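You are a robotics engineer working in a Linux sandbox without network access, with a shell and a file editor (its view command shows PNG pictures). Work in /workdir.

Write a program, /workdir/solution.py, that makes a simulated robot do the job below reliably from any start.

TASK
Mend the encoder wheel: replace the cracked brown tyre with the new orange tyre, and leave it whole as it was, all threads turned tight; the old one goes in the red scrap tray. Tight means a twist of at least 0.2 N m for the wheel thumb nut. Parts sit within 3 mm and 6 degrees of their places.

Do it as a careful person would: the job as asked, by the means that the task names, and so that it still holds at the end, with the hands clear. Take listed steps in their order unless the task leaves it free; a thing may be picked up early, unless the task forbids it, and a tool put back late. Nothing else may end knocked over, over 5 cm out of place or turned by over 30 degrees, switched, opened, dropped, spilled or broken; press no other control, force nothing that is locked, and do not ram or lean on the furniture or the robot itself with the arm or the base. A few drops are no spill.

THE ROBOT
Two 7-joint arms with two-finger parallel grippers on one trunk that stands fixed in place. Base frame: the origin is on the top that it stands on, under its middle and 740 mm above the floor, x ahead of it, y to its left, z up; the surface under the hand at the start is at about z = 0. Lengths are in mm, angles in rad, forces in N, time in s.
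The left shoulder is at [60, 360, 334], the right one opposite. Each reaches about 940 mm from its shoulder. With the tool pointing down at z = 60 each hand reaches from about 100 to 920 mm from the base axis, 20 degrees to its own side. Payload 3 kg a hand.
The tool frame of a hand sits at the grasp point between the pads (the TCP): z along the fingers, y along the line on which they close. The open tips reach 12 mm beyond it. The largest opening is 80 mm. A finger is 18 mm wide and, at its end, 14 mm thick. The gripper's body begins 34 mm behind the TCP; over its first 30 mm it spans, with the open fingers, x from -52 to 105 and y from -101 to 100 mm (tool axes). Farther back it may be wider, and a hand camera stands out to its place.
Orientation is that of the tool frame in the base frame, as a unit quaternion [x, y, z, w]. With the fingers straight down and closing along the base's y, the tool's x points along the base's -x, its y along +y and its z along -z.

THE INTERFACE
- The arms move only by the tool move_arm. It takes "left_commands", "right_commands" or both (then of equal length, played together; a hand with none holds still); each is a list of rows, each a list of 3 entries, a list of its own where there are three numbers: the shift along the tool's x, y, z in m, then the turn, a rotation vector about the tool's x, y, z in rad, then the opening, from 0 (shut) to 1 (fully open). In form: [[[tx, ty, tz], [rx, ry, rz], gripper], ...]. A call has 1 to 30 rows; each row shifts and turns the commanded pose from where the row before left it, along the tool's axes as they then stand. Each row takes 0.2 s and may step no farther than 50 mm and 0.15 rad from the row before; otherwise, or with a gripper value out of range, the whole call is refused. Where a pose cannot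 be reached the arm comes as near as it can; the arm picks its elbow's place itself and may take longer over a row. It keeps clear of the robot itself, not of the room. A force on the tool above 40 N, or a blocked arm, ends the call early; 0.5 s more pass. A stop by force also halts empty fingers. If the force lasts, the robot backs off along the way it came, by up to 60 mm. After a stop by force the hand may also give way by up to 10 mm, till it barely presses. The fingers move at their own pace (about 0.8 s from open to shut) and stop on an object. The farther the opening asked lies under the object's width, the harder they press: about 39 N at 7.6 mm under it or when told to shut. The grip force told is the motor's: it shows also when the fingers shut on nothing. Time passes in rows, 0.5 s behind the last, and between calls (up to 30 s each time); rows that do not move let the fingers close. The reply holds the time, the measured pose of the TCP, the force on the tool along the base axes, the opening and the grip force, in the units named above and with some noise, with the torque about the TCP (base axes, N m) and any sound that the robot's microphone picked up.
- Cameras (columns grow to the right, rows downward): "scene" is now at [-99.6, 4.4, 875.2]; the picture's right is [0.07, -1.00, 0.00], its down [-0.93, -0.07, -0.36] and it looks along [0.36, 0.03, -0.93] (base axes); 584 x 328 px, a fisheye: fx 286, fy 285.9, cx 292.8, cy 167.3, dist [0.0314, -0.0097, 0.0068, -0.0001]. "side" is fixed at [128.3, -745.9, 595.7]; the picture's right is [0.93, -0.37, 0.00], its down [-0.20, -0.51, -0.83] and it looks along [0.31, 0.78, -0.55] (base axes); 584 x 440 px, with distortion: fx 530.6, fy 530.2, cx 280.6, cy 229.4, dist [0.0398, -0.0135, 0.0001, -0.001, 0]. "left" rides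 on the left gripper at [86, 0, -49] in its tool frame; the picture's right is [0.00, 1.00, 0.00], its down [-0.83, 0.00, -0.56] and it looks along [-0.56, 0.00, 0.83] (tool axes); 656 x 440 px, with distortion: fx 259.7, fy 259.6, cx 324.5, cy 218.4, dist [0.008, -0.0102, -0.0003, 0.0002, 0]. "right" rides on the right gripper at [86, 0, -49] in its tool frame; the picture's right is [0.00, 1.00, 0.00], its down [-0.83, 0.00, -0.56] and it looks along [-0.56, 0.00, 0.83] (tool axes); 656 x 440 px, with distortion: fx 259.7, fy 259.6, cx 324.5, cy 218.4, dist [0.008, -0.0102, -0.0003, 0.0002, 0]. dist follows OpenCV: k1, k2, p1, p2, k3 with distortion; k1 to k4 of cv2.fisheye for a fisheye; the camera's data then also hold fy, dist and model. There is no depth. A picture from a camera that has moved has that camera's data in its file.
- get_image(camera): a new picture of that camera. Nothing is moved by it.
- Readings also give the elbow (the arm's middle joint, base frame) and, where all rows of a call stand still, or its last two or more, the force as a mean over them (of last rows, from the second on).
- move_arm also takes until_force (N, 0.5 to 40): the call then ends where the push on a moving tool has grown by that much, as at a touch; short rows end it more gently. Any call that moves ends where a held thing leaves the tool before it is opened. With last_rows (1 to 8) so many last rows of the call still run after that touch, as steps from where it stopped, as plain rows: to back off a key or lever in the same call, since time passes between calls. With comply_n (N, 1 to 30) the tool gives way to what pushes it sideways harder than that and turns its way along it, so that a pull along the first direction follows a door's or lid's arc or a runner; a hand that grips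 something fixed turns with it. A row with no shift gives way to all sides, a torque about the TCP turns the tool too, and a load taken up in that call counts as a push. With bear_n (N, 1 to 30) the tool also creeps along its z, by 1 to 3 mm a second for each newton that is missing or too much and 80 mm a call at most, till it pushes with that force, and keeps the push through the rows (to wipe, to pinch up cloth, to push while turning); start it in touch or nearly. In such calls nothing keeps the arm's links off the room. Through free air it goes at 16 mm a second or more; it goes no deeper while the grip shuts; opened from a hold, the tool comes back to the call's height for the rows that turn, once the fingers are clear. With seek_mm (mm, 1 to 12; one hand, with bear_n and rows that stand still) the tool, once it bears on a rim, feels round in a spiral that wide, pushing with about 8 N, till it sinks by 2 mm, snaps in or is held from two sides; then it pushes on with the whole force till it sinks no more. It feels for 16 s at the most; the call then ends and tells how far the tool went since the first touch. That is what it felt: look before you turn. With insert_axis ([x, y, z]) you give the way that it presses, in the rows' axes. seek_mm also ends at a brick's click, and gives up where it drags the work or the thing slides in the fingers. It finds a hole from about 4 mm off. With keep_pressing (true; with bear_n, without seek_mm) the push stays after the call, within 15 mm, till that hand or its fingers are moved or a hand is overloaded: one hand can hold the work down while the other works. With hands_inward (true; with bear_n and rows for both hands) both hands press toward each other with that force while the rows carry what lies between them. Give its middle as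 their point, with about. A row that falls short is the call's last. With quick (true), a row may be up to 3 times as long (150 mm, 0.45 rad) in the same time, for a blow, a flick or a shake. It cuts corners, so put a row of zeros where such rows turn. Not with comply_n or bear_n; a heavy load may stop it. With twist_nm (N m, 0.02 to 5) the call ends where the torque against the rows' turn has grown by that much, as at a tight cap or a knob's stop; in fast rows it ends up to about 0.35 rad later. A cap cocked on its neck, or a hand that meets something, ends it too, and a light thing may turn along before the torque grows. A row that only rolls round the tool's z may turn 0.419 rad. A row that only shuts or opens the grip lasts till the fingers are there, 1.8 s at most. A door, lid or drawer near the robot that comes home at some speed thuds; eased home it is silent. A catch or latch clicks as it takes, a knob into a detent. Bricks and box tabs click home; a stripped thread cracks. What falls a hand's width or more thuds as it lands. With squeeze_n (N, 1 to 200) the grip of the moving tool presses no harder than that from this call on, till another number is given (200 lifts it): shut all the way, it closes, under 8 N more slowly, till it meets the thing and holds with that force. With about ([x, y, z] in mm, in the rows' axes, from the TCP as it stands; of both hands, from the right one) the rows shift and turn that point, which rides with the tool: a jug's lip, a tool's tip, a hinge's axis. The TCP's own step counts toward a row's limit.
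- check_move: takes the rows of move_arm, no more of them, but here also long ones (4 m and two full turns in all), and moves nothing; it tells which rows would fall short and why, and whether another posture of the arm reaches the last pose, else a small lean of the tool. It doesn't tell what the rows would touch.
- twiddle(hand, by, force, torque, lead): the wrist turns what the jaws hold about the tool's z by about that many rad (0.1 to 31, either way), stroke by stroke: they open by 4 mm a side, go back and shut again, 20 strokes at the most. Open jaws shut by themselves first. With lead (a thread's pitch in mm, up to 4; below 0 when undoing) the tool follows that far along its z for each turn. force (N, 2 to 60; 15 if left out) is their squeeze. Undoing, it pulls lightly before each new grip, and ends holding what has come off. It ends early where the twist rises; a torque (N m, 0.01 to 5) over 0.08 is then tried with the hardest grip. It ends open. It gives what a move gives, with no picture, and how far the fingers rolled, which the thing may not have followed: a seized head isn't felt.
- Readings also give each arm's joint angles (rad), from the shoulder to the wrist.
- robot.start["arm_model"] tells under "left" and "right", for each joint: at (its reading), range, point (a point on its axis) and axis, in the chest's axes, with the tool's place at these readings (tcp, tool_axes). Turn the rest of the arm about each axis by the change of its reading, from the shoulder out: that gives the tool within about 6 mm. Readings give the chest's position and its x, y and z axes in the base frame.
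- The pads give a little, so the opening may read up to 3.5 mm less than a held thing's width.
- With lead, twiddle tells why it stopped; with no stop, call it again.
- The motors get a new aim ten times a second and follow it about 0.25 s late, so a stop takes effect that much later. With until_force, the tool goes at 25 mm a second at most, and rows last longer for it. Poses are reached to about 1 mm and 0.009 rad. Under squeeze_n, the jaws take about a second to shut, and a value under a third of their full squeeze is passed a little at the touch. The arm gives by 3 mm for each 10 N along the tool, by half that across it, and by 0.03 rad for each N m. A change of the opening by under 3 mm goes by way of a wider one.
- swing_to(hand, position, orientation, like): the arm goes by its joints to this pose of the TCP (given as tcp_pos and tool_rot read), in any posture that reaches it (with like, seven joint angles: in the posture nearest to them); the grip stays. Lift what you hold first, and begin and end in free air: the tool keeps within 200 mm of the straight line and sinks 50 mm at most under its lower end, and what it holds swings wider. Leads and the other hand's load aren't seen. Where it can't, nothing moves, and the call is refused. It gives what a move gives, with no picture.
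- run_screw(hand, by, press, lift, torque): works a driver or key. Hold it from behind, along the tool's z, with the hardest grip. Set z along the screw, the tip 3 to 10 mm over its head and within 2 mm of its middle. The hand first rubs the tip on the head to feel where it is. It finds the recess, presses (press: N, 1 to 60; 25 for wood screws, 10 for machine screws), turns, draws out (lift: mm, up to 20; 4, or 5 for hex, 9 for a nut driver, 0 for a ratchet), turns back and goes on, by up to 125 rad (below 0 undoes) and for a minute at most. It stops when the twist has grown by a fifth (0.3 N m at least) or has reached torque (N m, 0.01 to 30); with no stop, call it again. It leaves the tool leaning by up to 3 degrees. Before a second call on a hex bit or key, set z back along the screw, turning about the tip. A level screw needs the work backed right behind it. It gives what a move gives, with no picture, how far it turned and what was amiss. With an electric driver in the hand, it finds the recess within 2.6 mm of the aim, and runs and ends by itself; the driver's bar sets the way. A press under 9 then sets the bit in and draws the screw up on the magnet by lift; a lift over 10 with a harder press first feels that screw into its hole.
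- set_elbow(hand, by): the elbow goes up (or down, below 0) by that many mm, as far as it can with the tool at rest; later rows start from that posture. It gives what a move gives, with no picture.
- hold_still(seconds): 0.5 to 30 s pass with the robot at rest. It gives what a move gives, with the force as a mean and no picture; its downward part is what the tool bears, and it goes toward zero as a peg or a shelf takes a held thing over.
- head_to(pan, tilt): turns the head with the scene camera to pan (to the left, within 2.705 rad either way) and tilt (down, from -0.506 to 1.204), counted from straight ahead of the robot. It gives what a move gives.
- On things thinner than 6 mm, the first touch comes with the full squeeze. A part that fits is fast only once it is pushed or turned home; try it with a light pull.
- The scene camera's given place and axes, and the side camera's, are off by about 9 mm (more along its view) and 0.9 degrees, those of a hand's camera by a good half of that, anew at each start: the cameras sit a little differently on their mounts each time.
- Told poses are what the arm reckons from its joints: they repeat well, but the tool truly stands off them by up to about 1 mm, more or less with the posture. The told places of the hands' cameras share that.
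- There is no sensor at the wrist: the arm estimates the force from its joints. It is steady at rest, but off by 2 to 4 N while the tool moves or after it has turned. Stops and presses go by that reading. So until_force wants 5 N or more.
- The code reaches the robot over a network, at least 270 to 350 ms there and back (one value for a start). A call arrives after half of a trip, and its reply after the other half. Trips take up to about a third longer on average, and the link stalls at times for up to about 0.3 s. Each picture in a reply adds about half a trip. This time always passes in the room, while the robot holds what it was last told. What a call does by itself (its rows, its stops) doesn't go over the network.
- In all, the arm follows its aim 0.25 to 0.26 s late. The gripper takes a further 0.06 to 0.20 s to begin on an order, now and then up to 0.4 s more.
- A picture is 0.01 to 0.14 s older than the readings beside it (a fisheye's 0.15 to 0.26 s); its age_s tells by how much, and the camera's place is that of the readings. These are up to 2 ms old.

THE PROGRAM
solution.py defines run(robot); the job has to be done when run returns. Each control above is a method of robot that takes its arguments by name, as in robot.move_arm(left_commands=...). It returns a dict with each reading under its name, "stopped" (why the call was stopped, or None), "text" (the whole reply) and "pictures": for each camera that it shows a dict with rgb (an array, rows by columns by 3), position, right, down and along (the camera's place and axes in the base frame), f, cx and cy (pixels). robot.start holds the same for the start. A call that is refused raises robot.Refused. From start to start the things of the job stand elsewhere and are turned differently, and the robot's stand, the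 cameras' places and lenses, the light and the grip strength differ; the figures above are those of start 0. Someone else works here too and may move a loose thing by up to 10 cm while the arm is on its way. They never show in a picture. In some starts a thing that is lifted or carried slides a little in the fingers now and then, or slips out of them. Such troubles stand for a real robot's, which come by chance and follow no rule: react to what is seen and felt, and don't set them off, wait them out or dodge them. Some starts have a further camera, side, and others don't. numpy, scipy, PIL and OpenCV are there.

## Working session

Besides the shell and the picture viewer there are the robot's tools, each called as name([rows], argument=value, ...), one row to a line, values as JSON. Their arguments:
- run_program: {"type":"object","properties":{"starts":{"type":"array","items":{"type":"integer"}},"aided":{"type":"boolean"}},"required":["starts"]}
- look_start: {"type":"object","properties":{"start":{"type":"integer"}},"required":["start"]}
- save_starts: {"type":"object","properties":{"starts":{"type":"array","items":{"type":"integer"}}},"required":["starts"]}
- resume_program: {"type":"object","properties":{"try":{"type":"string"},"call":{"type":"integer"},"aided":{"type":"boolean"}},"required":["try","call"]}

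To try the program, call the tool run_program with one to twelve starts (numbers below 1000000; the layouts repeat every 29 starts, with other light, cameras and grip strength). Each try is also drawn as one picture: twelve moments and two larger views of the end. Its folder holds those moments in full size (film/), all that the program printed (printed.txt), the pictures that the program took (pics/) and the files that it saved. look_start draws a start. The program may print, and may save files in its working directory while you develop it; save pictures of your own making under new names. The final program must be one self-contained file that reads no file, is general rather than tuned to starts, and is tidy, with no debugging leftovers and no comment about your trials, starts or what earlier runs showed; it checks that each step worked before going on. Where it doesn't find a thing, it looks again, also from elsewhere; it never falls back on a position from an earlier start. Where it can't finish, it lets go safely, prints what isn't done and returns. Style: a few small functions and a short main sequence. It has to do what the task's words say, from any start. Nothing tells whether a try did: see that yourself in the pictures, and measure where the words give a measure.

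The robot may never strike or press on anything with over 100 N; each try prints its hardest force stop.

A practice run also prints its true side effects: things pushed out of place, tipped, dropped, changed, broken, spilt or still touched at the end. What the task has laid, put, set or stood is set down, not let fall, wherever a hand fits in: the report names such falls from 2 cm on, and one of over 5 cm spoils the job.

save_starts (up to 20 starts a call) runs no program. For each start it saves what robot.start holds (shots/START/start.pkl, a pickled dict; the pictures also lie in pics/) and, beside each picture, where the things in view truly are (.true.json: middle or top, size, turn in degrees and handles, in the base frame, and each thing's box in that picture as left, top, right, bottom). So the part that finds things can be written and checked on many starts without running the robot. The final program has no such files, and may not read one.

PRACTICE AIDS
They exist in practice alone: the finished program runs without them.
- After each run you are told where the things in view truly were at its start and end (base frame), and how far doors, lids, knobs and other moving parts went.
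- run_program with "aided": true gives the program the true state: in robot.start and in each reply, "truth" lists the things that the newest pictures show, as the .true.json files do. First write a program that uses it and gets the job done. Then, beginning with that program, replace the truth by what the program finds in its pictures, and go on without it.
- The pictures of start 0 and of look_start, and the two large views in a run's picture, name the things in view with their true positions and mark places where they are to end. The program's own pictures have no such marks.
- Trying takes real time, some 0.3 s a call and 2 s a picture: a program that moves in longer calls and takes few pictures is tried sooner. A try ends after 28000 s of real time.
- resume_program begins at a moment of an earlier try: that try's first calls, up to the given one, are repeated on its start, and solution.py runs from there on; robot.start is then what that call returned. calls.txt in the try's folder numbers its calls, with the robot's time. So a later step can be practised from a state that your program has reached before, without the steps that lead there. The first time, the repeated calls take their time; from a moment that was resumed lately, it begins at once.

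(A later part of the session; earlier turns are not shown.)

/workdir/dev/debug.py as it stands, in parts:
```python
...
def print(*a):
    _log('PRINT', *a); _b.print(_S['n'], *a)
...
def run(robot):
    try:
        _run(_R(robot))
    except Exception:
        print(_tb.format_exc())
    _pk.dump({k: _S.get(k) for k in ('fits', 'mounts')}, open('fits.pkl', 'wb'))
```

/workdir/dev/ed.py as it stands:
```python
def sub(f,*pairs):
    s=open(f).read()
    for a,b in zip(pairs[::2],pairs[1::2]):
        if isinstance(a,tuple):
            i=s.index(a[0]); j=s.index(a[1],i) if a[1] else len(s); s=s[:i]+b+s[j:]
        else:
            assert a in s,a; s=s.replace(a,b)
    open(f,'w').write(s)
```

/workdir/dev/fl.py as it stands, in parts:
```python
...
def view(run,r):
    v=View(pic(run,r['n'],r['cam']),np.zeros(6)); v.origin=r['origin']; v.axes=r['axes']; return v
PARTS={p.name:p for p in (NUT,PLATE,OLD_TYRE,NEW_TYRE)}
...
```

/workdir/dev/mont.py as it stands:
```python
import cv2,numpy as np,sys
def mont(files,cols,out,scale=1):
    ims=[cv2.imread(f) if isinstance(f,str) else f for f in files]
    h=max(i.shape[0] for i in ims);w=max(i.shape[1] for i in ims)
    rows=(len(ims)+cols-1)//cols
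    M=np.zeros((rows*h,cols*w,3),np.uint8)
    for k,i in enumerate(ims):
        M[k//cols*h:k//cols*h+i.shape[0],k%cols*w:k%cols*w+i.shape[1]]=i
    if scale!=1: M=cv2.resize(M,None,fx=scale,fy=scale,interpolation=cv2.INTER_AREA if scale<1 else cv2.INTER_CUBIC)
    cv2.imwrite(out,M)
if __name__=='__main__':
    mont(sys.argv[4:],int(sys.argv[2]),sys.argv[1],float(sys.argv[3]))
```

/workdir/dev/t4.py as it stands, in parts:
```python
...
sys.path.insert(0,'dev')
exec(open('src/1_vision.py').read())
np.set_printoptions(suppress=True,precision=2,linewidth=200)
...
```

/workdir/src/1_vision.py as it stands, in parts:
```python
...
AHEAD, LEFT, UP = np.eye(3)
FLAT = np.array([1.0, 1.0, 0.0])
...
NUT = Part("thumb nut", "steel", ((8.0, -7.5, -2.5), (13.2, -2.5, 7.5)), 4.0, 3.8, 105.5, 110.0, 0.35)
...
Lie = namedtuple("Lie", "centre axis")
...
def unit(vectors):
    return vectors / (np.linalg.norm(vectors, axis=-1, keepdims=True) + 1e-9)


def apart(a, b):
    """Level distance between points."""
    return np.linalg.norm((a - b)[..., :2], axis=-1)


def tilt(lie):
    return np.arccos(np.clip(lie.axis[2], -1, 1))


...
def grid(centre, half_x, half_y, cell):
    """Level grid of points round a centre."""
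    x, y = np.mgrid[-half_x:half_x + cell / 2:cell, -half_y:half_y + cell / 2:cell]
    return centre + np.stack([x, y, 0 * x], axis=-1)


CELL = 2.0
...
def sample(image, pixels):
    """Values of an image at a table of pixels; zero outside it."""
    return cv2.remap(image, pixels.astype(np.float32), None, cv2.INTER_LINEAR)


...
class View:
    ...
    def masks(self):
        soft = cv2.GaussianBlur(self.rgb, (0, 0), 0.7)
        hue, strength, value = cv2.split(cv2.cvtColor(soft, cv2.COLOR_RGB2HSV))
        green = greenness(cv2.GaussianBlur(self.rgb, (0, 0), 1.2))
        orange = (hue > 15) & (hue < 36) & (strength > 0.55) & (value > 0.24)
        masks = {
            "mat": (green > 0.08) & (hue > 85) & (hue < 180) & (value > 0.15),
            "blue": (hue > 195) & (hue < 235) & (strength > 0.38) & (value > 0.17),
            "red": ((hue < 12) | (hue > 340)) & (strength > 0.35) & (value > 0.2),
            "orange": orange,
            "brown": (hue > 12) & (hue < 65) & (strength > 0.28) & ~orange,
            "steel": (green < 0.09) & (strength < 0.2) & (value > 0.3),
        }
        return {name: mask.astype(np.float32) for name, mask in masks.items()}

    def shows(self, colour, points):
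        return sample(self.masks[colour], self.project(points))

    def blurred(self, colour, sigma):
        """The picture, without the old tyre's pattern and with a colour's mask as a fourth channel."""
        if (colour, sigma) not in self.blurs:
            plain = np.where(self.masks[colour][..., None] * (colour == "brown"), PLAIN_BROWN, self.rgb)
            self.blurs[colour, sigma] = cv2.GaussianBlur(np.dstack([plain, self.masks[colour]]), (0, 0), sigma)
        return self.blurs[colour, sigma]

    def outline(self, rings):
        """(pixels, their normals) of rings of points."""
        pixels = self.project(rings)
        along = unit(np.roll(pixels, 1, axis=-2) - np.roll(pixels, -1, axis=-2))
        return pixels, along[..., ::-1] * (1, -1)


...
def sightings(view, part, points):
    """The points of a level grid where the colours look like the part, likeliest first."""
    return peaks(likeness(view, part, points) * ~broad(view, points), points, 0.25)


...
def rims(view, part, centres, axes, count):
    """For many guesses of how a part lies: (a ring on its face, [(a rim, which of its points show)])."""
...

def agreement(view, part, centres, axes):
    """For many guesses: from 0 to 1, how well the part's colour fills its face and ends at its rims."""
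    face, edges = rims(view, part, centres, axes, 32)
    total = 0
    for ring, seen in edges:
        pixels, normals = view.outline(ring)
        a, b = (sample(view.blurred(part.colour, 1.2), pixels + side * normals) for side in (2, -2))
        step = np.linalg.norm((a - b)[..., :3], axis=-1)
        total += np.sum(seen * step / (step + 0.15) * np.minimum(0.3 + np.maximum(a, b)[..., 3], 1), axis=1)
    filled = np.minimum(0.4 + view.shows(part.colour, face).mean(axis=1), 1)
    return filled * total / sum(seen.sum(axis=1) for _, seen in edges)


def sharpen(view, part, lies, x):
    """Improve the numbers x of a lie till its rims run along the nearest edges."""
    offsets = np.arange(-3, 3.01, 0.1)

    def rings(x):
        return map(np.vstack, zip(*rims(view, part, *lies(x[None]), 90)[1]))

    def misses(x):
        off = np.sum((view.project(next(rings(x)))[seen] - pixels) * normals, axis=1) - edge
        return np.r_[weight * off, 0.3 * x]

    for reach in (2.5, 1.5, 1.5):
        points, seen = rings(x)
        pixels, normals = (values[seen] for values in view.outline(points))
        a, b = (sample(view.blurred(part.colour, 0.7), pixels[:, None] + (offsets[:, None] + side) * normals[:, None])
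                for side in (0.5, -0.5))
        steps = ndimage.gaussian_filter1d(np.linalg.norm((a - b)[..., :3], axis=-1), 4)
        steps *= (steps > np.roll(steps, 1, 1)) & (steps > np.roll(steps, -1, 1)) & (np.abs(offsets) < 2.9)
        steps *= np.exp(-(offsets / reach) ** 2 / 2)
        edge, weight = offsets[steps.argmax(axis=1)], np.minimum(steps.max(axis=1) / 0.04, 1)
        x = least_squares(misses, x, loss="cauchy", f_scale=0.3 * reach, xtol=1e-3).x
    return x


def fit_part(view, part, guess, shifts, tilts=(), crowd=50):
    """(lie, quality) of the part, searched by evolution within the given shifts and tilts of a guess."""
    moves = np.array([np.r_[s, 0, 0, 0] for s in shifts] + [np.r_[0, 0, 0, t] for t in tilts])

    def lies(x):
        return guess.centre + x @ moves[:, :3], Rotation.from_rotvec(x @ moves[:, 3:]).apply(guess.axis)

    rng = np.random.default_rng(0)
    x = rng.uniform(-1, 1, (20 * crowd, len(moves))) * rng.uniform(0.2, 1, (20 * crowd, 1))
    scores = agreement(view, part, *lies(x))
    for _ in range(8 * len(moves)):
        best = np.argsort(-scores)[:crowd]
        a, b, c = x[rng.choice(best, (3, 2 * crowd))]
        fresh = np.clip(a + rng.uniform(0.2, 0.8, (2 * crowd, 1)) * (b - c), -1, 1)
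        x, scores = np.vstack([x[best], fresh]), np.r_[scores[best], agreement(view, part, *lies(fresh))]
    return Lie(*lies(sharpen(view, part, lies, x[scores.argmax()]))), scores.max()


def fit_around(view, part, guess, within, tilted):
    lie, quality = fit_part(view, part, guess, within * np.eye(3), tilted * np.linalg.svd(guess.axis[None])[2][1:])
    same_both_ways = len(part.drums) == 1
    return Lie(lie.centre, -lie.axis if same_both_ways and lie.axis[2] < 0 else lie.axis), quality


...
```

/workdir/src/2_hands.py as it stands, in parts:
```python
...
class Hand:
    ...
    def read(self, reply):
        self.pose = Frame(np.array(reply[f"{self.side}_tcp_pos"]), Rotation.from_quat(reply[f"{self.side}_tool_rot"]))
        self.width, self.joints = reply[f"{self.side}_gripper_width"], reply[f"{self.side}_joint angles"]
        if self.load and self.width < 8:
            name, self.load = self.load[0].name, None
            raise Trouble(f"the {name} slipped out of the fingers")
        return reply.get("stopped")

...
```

View /workdir/dev/a.png

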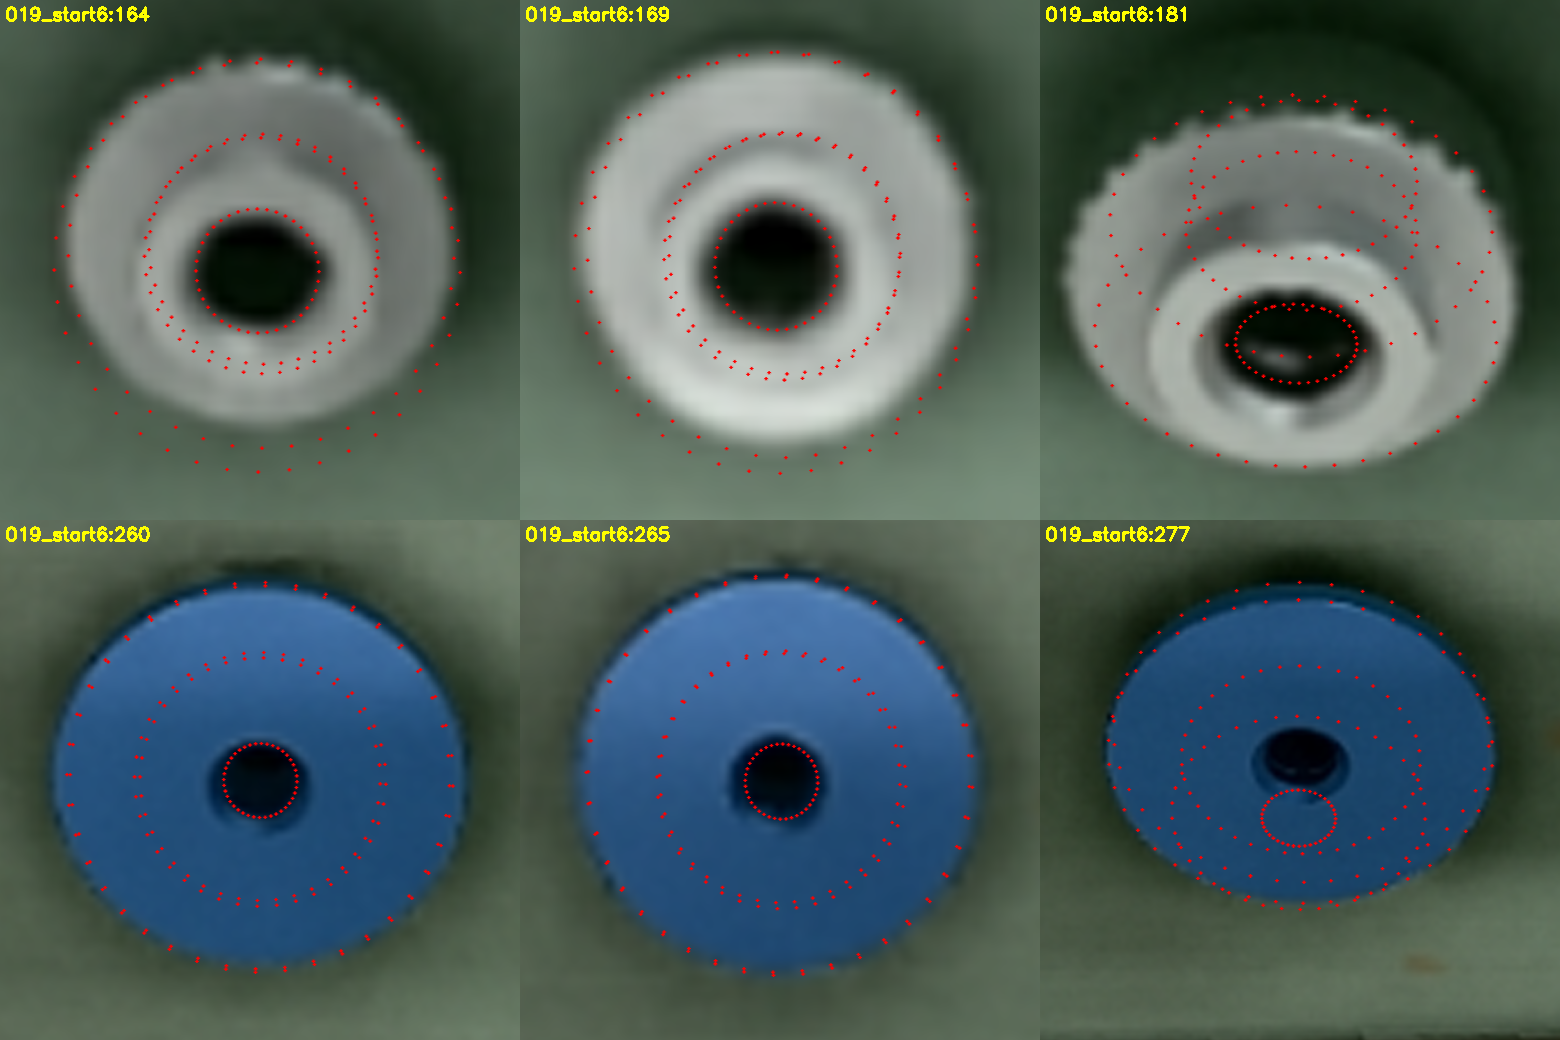

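```bash
cd /workdir; python3 - <<'E'
import sys; sys.path.insert(0,'dev')
from ed import sub
sub('src/1_vision.py',
('def agreement(','def sharpen('),'''def agreement(view, part, centres, axes):
    """For many guesses: from 0 to 1, how well the part's colour fills its face and edges follow its rims."""
    face, edges = rims(view, part, centres, axes, 32)
    image, total = view.blurred(part.colour, 1.1), 0
    for ring, seen in edges:
        pixels, normals = view.outline(ring)
        along = normals[..., ::-1] * (1, -1)
        a, b, c, d = (sample(image, pixels + 1.8 * way) for way in (normals, -normals, along, -along))
        step, slip = (np.linalg.norm(change * (1, 1, 1, K[0] * (part is not NUT)), axis=-1) for change in (a - b, c - d))
        edge = np.maximum(step - K[1] * slip, 0) / (step + K[2])
        total += np.sum(seen * edge * np.minimum(0.3 + np.maximum(a, b)[..., 3], 1), axis=1)
    filled = np.minimum(K[3] + view.shows(part.colour, face).mean(axis=1), 1)
    facing = np.abs(np.sum(unit(view.origin - centres) * axes, axis=1))
    return filled * np.minimum(K[4] + facing, 1) * total / sum(seen.sum(axis=1) for _, seen in edges)


K = [0.15, 0.7, 0.08, 0.15, 0.7]


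''',
'(green < 0.09) & (strength < 0.2) & (value > 0.3)','(green < 0.09) & (strength < 0.27) & (value > 0.2)',
('def fit_around(',None),'''def fit_any_way(view, part, centre, within, axes):
    """(lie, quality) of the part near a point: flat, either way up, unless it fits much better near one of the axes."""
    two_sided, shifts = len(part.drums) > 1, within * np.eye(3)
    fits = [fit_part(view, part, Lie(centre, axis), shifts) for axis in (UP, -UP)[:1 + two_sided]]
    for axis in axes:
        lie, quality = fit_part(view, part, Lie(centre, axis), shifts, 0.7 * np.linalg.svd(axis[None])[2][1:])
        fits.append((lie if two_sided or lie.axis[2] > 0 else Lie(lie.centre, -lie.axis), 0.8 * quality))
    return max(fits, key=lambda fit: fit[1])


def lie_near(view, part, guess):
    """How the part lies, if the view shows it near a guess; else None."""
    lie, quality = fit_any_way(view, part, guess.centre, 10, [guess.axis])
    return lie if quality > part.least else None


def lie_anywhere(view, part, place, wheel):
    """How the part lies at the given place, or else on the bench or the wheel; None if it is not seen."""
    seen = sightings(view, part, grid(view.origin * FLAT + 12 * UP, 280, 280, CELL))[:5]
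    axes = (UP, AHEAD, LEFT, -UP, -AHEAD, -LEFT)[:3 * len(part.drums)]
    best, found = part.least, None
    for centre in [place, *sorted(seen, key=lambda point: apart(point, place)), wheel.origin + 100 * UP]:
        lie, quality = fit_any_way(view, part, centre, 14, axes)
        if quality > best:
            best, found = quality, lie
        if best > 1.4 * part.least:
            break
    return found
''')
E
cat > dev/b1.py <<'E'
# flat vs flipped vs free qualities
exec(open('/workdir/dev/fl.py').read().split("if __name__")[0])
from collections import defaultdict
from multiprocessing import Pool
cv2.setNumThreads(1)
if 'K' in os.environ: K[:]=eval(os.environ['K'])
def cases(run,cap=1):
    seen=defaultdict(int); ns=set()
    for r in fits(run)['fits']:
        t=r['truth']
        if not t or (r['n'],r['part']) in ns or 'nut_gap' in r['who'] or 'find_nut' in r['who']: continue
        ns.add((r['n'],r['part']))
        c=np.array(t['centre'],float); d=np.linalg.norm(c-r['origin'])
        if np.linalg.norm(c-r['guess'][0])>40 or c[2]>300: continue
        kind='hand' if 'in_hand' in r['who'] else ('wheel' if c[2]>60 else 'mat')+('far' if d>165 else '')
        way='up' if t['tilt']<4 else 'down' if t['tilt']>176 else 'tilt'
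        seen[r['part'],kind,way]+=1
        if seen[r['part'],kind,way]<=(cap if way=='up' else 2*cap): yield r,c,kind,way
def one(run):
    out=[]
    for r,c,kind,way in cases(run):
        v=view(run,r); P=PARTS[r['part']]; g=c+[3,-3,2]; S=12*np.eye(3); t0=time.time()
        f=[fit_part(v,P,Lie(g,a),S) for a in (UP,-UP)[:len(P.drums)]]
        fr=max([fit_part(v,P,Lie(g,a),S,0.7*np.linalg.svd(a[None])[2][1:]) for a in (UP, AHEAD, LEFT, -UP, -AHEAD, -LEFT)[:3*len(P.drums)]],key=lambda x:x[1])
        if way=='down': f=f[::-1]
        out.append(((P.name,kind,way),run,r['n'],f[0][1],f[-1][1]/f[0][1],fr[1]/f[0][1],np.linalg.norm(f[0][0].centre-c),np.degrees(tilt(fr[0])),r['truth']['tilt'],time.time()-t0))
    return out
if __name__=='__main__':
    with Pool(2) as p: R=sum(p.map(one,[os.path.basename(a) for a in sys.argv[1:]],1),[])
    pickle.dump(R,open('/tmp/b1.pkl','wb'))
    for k in sorted(set(r[0] for r in R)):
        g=[r for r in R if r[0]==k]; A=np.array([r[3:] for r in g])
        print(' '.join(k).ljust(26),str(len(g)).rjust(2),'q',np.percentile(A[:,0],[0,50]),'flip',np.percentile(A[:,1],[50,100]),'free',np.percentile(A[:,2],[50,100]),'err',np.percentile(A[:,3],[50,100]),'%s:%d'%g[A[:,0].argmin()][1:3],'%s:%d'%g[A[:,2].argmax()][1:3],A[A[:,2].argmax(),4:6].round(),'t%.1f'%A[:,6].mean())
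E
time python3 dev/b1.py runs/015_* runs/019_*
```

```text
new tyre hand up            6 q [0.43 0.46] flip [1. 1.] free [1.05 1.06] err [1.06 2.88] 015_start10:214 015_start14:253 [2. 0.] t0.6
new tyre mat up             6 q [0.67 0.74] flip [1. 1.] free [1.   1.01] err [1.9  2.93] 015_start10:206 015_start10:206 [2. 0.] t0.6
new tyre matfar up          6 q [0.68 0.76] flip [1. 1.] free [1.01 1.05] err [3.47 4.16] 015_start10:202 015_start10:202 [1. 0.] t0.6
new tyre wheel up           6 q [0.55 0.58] flip [1. 1.] free [1.03 1.07] err [1.76 3.14] 015_start0:240 015_start12:185 [1. 0.] t0.6
old tyre hand tilt          3 q [0.15 0.21] flip [1. 1.] free [1.3  1.48] err [11.25 17.41] 015_start6:184 015_start28:195 [5. 7.] t0.6
old tyre hand up           10 q [0.29 0.32] flip [1. 1.] free [1.09 1.16] err [1.46 1.97] 015_start28:187 015_start28:187 [2. 0.] t0.6
old tyre mat up             8 q [0.3  0.34] flip [1. 1.] free [1.04 1.13] err [2.35 4.09] 015_start0:212 015_start12:161 [2. 0.] t0.6
old tyre wheel up          10 q [0.52 0.56] flip [1. 1.] free [1.03 1.14] err [2.43 3.32] 015_start12:141 015_start12:141 [1. 0.] t0.6
side plate hand down        2 q [0.58 0.61] flip [0.46 0.47] free [1.02 1.04] err [5.67 5.74] 019_start6:234 019_start6:234 [177. 180.] t2.0
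side plate hand tilt        1 q [0.31 0.31] flip [0.9 0.9] free [1.69 1.69] err [1.12 1.12] 015_start26:231 015_start26:231 [16. 15.] t2.1
side plate hand up         11 q [0.54 0.56] flip [0.65 0.71] free [1.01 1.01] err [0.84 1.6 ] 015_start27:129 015_start3:142 [1. 0.] t2.0
side plate mat down         2 q [0.72 0.73] flip [0.53 0.54] free [1. 1.] err [0.99 1.  ] 019_start6:284 019_start6:277 [179. 180.] t2.0
side plate mat up          11 q [0.63 0.67] flip [0.69 0.75] free [1.   1.01] err [1.58 2.26] 015_start27:138 015_start0:174 [1. 0.] t2.0
side plate matfar down      2 q [0.74 0.75] flip [0.53 0.56] free [1. 1.] err [1.68 2.28] 019_start6:260 019_start6:260 [178. 180.] t2.1
side plate matfar up        7 q [0.61 0.63] flip [0.91 0.99] free [1.01 1.02] err [1.57 2.37] 015_start10:226 015_start2:226 [179.   0.] t2.0
side plate wheel up        15 q [0.49 0.52] flip [0.86 0.9 ] free [1.02 1.03] err [2.11 3.14] 015_start26:132 015_start3:131 [1. 0.] t2.0
thumb nut hand down         7 q [0.46 0.51] flip [0.72 0.77] free [1.02 1.09] err [2.86 3.63] 019_start0:204 019_start6:148 [177. 180.] t2.0
thumb nut hand tilt         3 q [0.37 0.38] flip [0.87 1.2 ] free [1.43 1.55] err [14.35 17.77] 015_start14:322 015_start14:320 [141. 143.] t2.1
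thumb nut hand up          11 q [0.59 0.61] flip [0.5  0.54] free [1.02 1.06] err [1.19 1.69] 015_start14:160 015_start28:138 [2. 0.] t2.0
thumb nut mat down          8 q [0.61 0.65] flip [0.88 1.01] free [1.   1.07] err [2.86 3.53] 015_start14:313 019_start6:188 [ 10. 180.] t2.0
thumb nut mat up           11 q [0.69 0.72] flip [0.5  0.58] free [1.   1.01] err [2.04 4.54] 015_start28:148 015_start28:148 [2. 0.] t2.1
thumb nut matfar down      11 q [0.58 0.62] flip [1.18 1.32] free [1.21 1.34] err [ 4.87 17.03] 019_start6:164 019_start6:169 [ 14. 180.] t2.3
thumb nut matfar up         6 q [0.77 0.78] flip [0.67 0.68] free [1.07 1.09] err [3.94 4.86] 015_start0:267 015_start0:267 [24.  0.] t2.7
thumb nut wheel tilt        1 q [0.37 0.37] flip [0.85 0.85] free [1.65 1.65] err [2.19 2.19] 015_start14:334 015_start14:334 [ 70. 133.] t2.4
thumb nut wheel up         16 q [0.55 0.59] flip [0.51 0.55] free [1.   1.01] err [2.16 3.81] 015_start10:22 015_start3:22 [2. 0.] t2.1
real	2m38.868s
user	4m54.294s
sys	0m0.524s
```

View /workdir/dev/a.png

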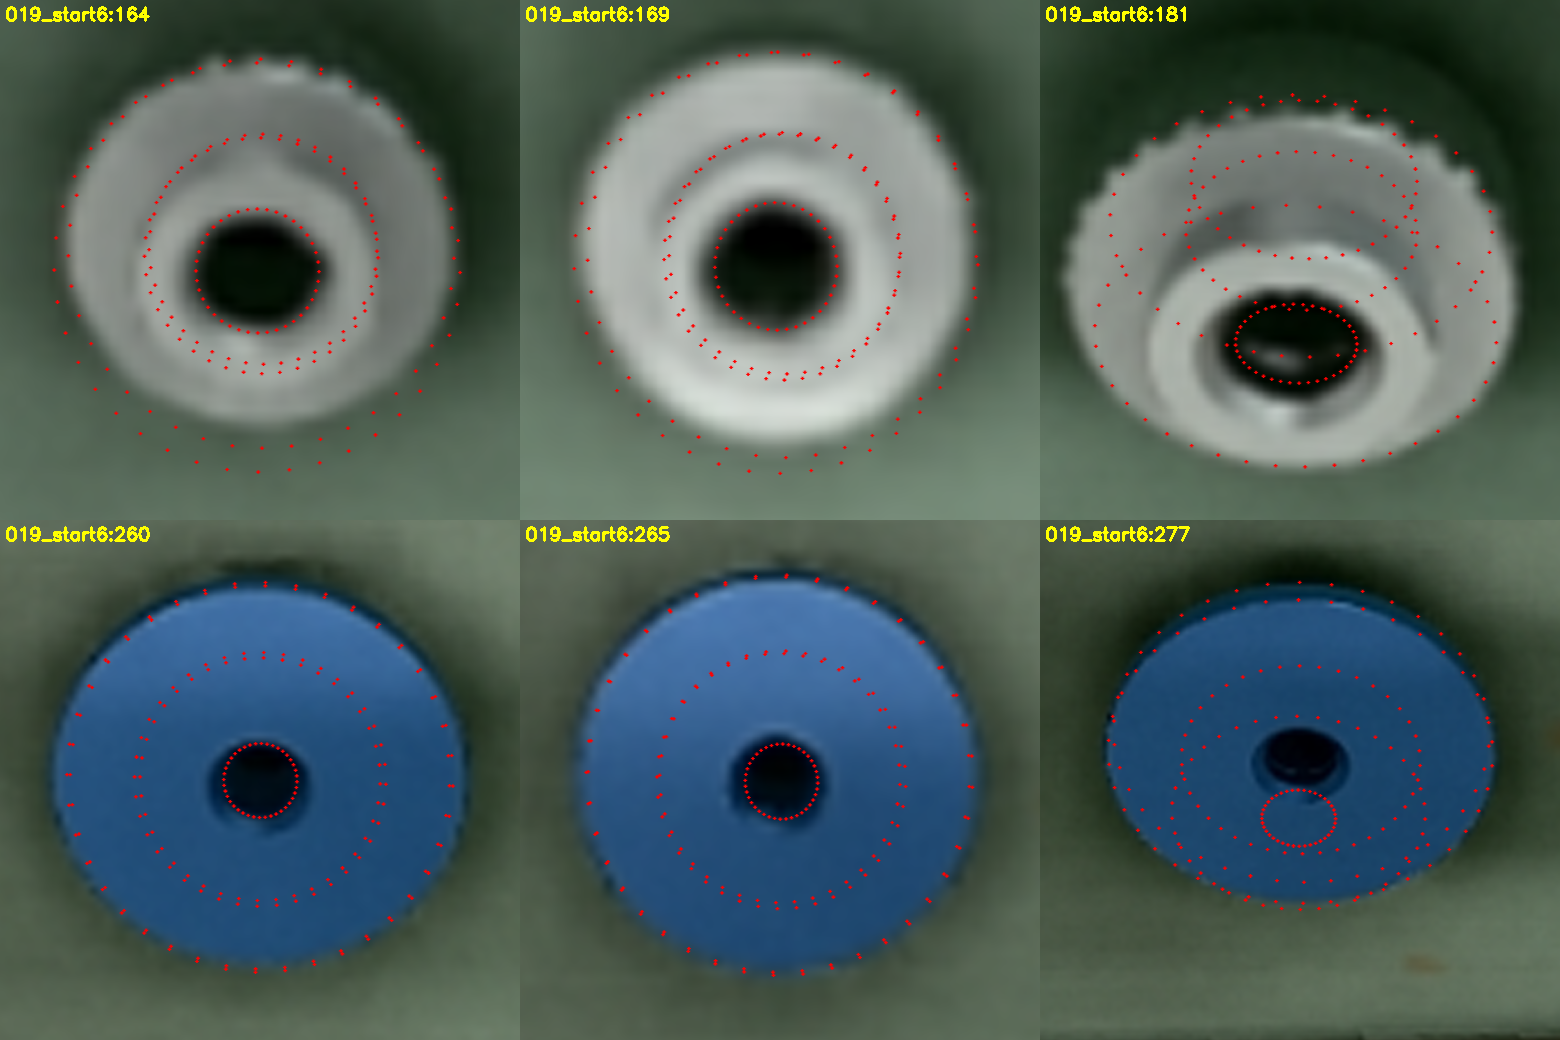

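```bash
cd /workdir; sed -i 's|h=int(1.35\*max(d\[0\] for d in part.drums)\*v.picture\[.f.\]/((lies\[0\].centre-v.origin)@v.axes\[:,2\]))|h=max(5,int(1.35*max(d[0] for d in part.drums)*v.picture["f"]/((lies[0].centre-v.origin)@v.axes[:,2])))|' dev/fl.py; cat > /tmp/p.py <<'E'
exec(open('/workdir/dev/fl.py').read().split("if __name__")[0])
import cProfile,pstats
cv2.setNumThreads(1)
r=[r for r in fits('019_start6')['fits'] if r['n']==181][0]; v=view('019_start6',r); c=np.array(r['truth']['centre'])
cProfile.run("print(fit_any_way(v,NUT,c,14,(UP,AHEAD,LEFT)))",'/tmp/prof')
pstats.Stats('/tmp/prof').sort_stats('tottime').print_stats(9)
E
python3 /tmp/p.py | cut -c1-150
```

```text
(Lie(centre=array([178.27, -84.31,   9.26]), axis=array([ 0.,  0., -1.])), np.float64(0.7711448289026996))
Wed Dec 23 01:05:46 2026    /tmp/prof

         319627 function calls (319469 primitive calls) in 1.577 seconds

   Ordered by: internal time
   List reduced from 312 to 9 due to restriction <9>

   ncalls  tottime  percall  cumtime  percall filename:lineno(function)
      748    0.308    0.000    0.475    0.001 <string>:281(rims)
     9077    0.209    0.000    0.209    0.000 {method 'reduce' of 'numpy.ufunc' objects}
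     1613    0.174    0.000    0.197    0.000 <string>:98(project)
     3663    0.140    0.000    0.140    0.000 {remap}
      173    0.087    0.001    1.067    0.006 <string>:309(agreement)
     2595    0.059    0.000    0.208    0.000 <string>:317(<genexpr>)
     4488    0.053    0.000    0.053    0.000 <string>:291(ring)
      880    0.041    0.000    0.301    0.000 <string>:139(outline)
```

```bash
cd /workdir; time FREE=1 python3 dev/b2.py runs/015_start{6,8,26,28,0,17,12,14}
```

```text
thumb nut 222 [0.64 0.64 0.64 0.63 0.63 0.62 0.62 0.62 0.62 0.62 0.61 0.61]
side plate 9 [0.37 0.37 0.36 0.34 0.3  0.29 0.29 0.25 0.24]
old tyre 56 [0.34 0.33 0.33 0.32 0.32 0.31 0.31 0.3  0.3  0.29 0.28 0.28]
new tyre 17 [0.69 0.68 0.68 0.68 0.66 0.66 0.65 0.64 0.63 0.62 0.45 0.36]
real	4m38.281s
user	8m47.154s
sys	0m0.322s
```

View /workdir/dev/a.png

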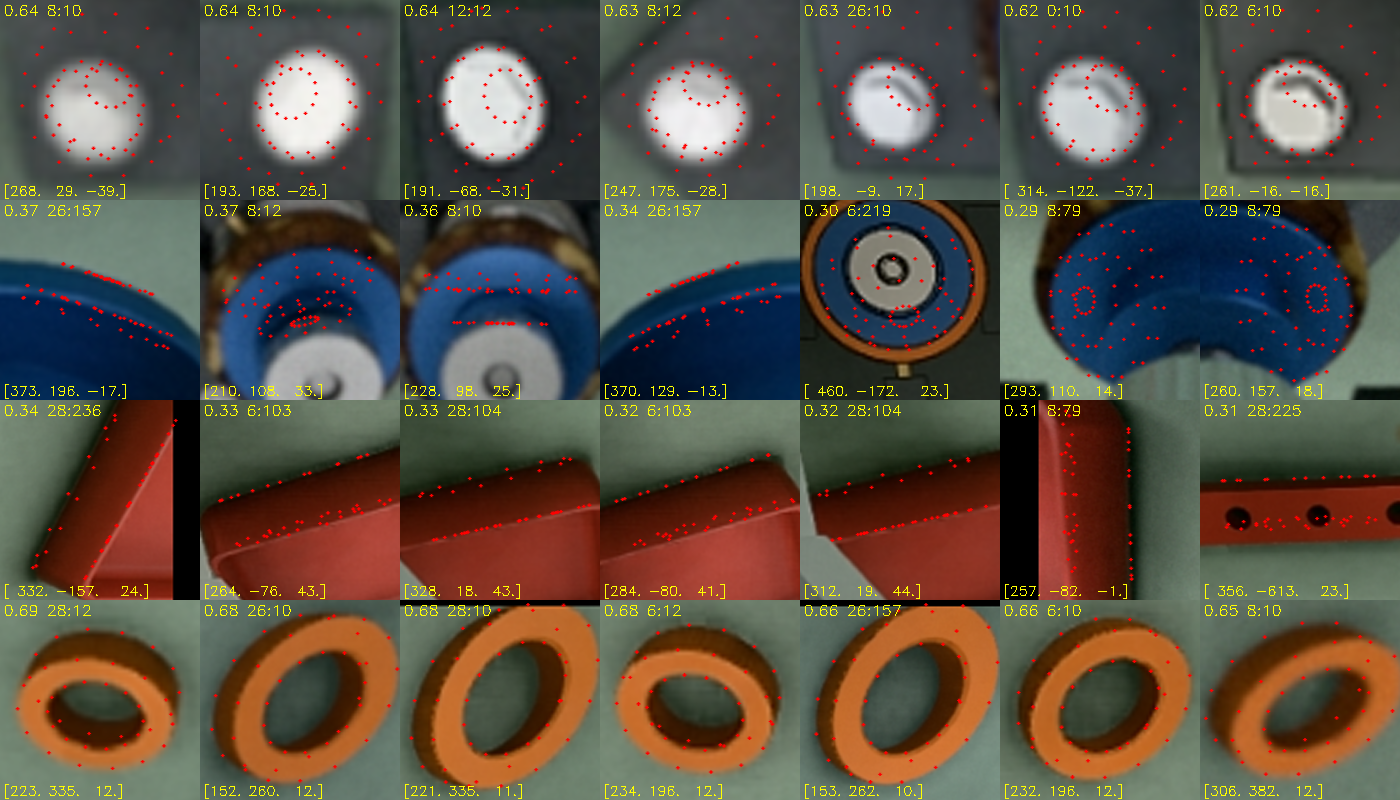

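```bash
cd /workdir; python3 - <<'E'
import sys; sys.path.insert(0,'dev')
from ed import sub
sub('src/1_vision.py',
('def agreement(','def sharpen('),'''def agreement(view, part, centres, axes):
    """For many guesses: from 0 to 1, how well the part's colour fills its face and edges follow its rims."""
    face, edges = rims(view, part, centres, axes, 32)
    rings, seen = (np.stack(column, axis=1) for column in zip(*edges))
    pixels, normals = view.outline(rings)
    along = normals[..., ::-1] * (1, -1)
    a, b, c, d = (sample(view.blurred(part.colour, 1.1), pixels + 1.8 * way) for way in (normals, -normals, along, -along))
    weights = np.float32([1, 1, 1, 0 if part is NUT else 0.02])
    step, slip = np.sqrt((a - b) ** 2 @ weights), np.sqrt((c - d) ** 2 @ weights)
    edge = np.maximum(step - 0.7 * slip, 0) / (step + 0.08) * np.minimum(0.3 + np.maximum(a, b)[..., 3], 1)
    found, shown = (seen * edge).sum(axis=2), seen.sum(axis=2)
    widest = 1 + 2 * part.drums.index(max(part.drums)) + np.arange(2)
    outer, bore = found[:, widest].sum(axis=1) / shown[:, widest].sum(axis=1), found[:, 0] / shown[:, 0]
    whole = found.sum(axis=1) / np.sqrt(100 * shown.sum(axis=1))
    filled = view.shows(part.colour, face).mean(axis=1)
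    facing = np.abs(np.sum(unit(view.origin - centres) * axes, axis=1))
    return whole * np.minimum([0.15 + filled, 0.4 + 1.7 * facing, 1.2 * outer / (whole + 0.01), 0.4 + 1.5 * bore], 1).prod(axis=0)


''',
'''    """Values of an image at a table of pixels; zero outside it."""
    return cv2.remap(image, pixels.astype(np.float32), None, cv2.INTER_LINEAR)
''','''    """Values of an image at an array of pixels; zero outside it."""
    table = pixels.astype(np.float32).reshape(len(pixels), -1, 2)
    return cv2.remap(image, table, None, cv2.INTER_LINEAR).reshape(pixels.shape[:-1] + image.shape[2:])
''',
'"brown": (hue > 12)','"brown": (hue > 20)',
'sharpen(view, part, lies, x[scores.argmax()]))','np.clip(sharpen(view, part, lies, x[scores.argmax()]), -1.2, 1.2))')
sub('dev/b2.py',"                l,q=fit_any_way","                if sum(o[0]==P.name for o in out)>=8 and r['n']<200: continue\n                l,q=fit_any_way")
E
time FREE=1 python3 dev/b2.py runs/015_start{6,8,26,28,12}; python3 dev/b1.py runs/015_* runs/019_*
```

```text
thumb nut 106 [0.61 0.55 0.5  0.46 0.45 0.42 0.42 0.41 0.41 0.4  0.4  0.39]
side plate 9 [0.36 0.33 0.25 0.23 0.23 0.23 0.22 0.17 0.17]
old tyre 30 [0.22 0.17 0.17 0.17 0.17 0.16 0.16 0.15 0.15 0.15 0.15 0.15]
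new tyre 15 [0.69 0.68 0.68 0.68 0.66 0.66 0.65 0.64 0.63 0.62 0.45 0.35]
new tyre hand up            6 q [0.34 0.4 ] flip [1. 1.] free [1.06 1.15] err [1.18 2.88] 015_start10:214 015_start10:214 [1. 0.] t0.5
new tyre mat up             6 q [0.59 0.65] flip [1. 1.] free [1.   1.01] err [1.9  2.95] 015_start10:206 015_start10:206 [1. 0.] t0.5
new tyre matfar up          6 q [0.59 0.67] flip [1. 1.] free [1.01 1.04] err [3.49 4.2 ] 015_start10:202 015_start10:202 [2. 0.] t0.5
new tyre wheel up           6 q [0.48 0.51] flip [1. 1.] free [1.03 1.07] err [1.77 3.13] 015_start0:240 015_start12:185 [1. 0.] t0.5
old tyre hand tilt          3 q [0.06 0.14] flip [1. 1.] free [1.23 2.04] err [10.86 11.41] 015_start6:184 015_start6:184 [29. 21.] t0.5
old tyre hand up           10 q [0.14 0.22] flip [1. 1.] free [1.19 1.38] err [2.87 5.82] 015_start6:173 015_start28:187 [2. 0.] t0.5
old tyre mat up             8 q [0.29 0.35] flip [1. 1.] free [1.02 1.13] err [1.73 3.06] 015_start12:161 015_start12:161 [2. 0.] t0.4
old tyre wheel up          10 q [0.44 0.47] flip [1. 1.] free [1.03 1.14] err [2.5  3.05] 015_start12:141 015_start12:141 [1. 0.] t0.5
side plate hand down        2 q [0.54 0.56] flip [0.36 0.39] free [1.03 1.04] err [5.71 5.71] 019_start6:234 019_start6:234 [177. 180.] t1.8
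side plate hand tilt        1 q [0.33 0.33] flip [0.68 0.68] free [1.71 1.71] err [1.13 1.13] 015_start26:231 015_start26:231 [16. 15.] t1.7
side plate hand up         11 q [0.54 0.58] flip [0.34 0.37] free [1.02 1.05] err [0.84 1.59] 015_start27:129 015_start28:163 [1. 0.] t1.7
side plate mat down         2 q [0.64 0.64] flip [0.46 0.47] free [1. 1.] err [0.99 1.01] 019_start6:284 019_start6:277 [179. 180.] t1.8
side plate mat up          11 q [0.69 0.73] flip [0.41 0.48] free [1.   1.01] err [1.57 2.28] 015_start27:138 015_start2:176 [1. 0.] t1.7
side plate matfar down      2 q [0.65 0.66] flip [0.66 0.71] free [1.   1.01] err [1.68 2.31] 019_start6:260 019_start6:265 [176. 180.] t1.9
side plate matfar up        7 q [0.67 0.7 ] flip [0.71 0.78] free [1.   1.01] err [1.56 2.35] 015_start10:226 015_start14:267 [1. 0.] t1.7
side plate wheel up        15 q [0.53 0.57] flip [0.48 0.5 ] free [1.02 1.04] err [2.11 3.15] 015_start26:132 015_start3:131 [1. 0.] t1.7
thumb nut hand down         7 q [0.43 0.5 ] flip [0.55 0.74] free [1.04 1.2 ] err [1.6  3.66] 019_start0:204 019_start0:204 [176. 178.] t1.7
thumb nut hand tilt         3 q [0.21 0.27] flip [0.84 1.49] free [2.4 2.8] err [14.84 17.43] 015_start14:322 015_start14:322 [148. 151.] t1.8
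thumb nut hand up          11 q [0.54 0.57] flip [0.57 0.62] free [1.01 1.03] err [1.2  1.69] 015_start28:138 015_start28:138 [2. 0.] t1.7
thumb nut mat down          8 q [0.6 0.7] flip [0.71 0.83] free [1.01 1.05] err [2.84 3.54] 015_start14:313 019_start6:181 [177. 180.] t1.7
thumb nut mat up           11 q [0.61 0.64] flip [0.61 0.69] free [1.   1.01] err [2.08 4.55] 015_start28:148 015_start28:148 [2. 0.] t1.8
thumb nut matfar down      11 q [0.66 0.69] flip [0.93 1.04] free [1.05 1.1 ] err [4.87 7.7 ] 019_start6:164 019_start6:169 [160. 180.] t2.0
thumb nut matfar up         6 q [0.68 0.69] flip [0.84 0.86] free [1.05 1.07] err [3.92 4.85] 015_start0:267 015_start0:267 [24.  0.] t2.4
thumb nut wheel tilt        1 q [0.31 0.31] flip [1.1 1.1] free [1.99 1.99] err [2.17 2.17] 015_start14:334 015_start14:334 [119. 133.] t2.1
thumb nut wheel up         16 q [0.48 0.53] flip [0.63 0.69] free [1.   1.01] err [2.18 3.8 ] 015_start10:22 015_start28:23 [2. 0.] t1.7
real	2m29.934s
user	3m46.456s
sys	0m1.519s
```

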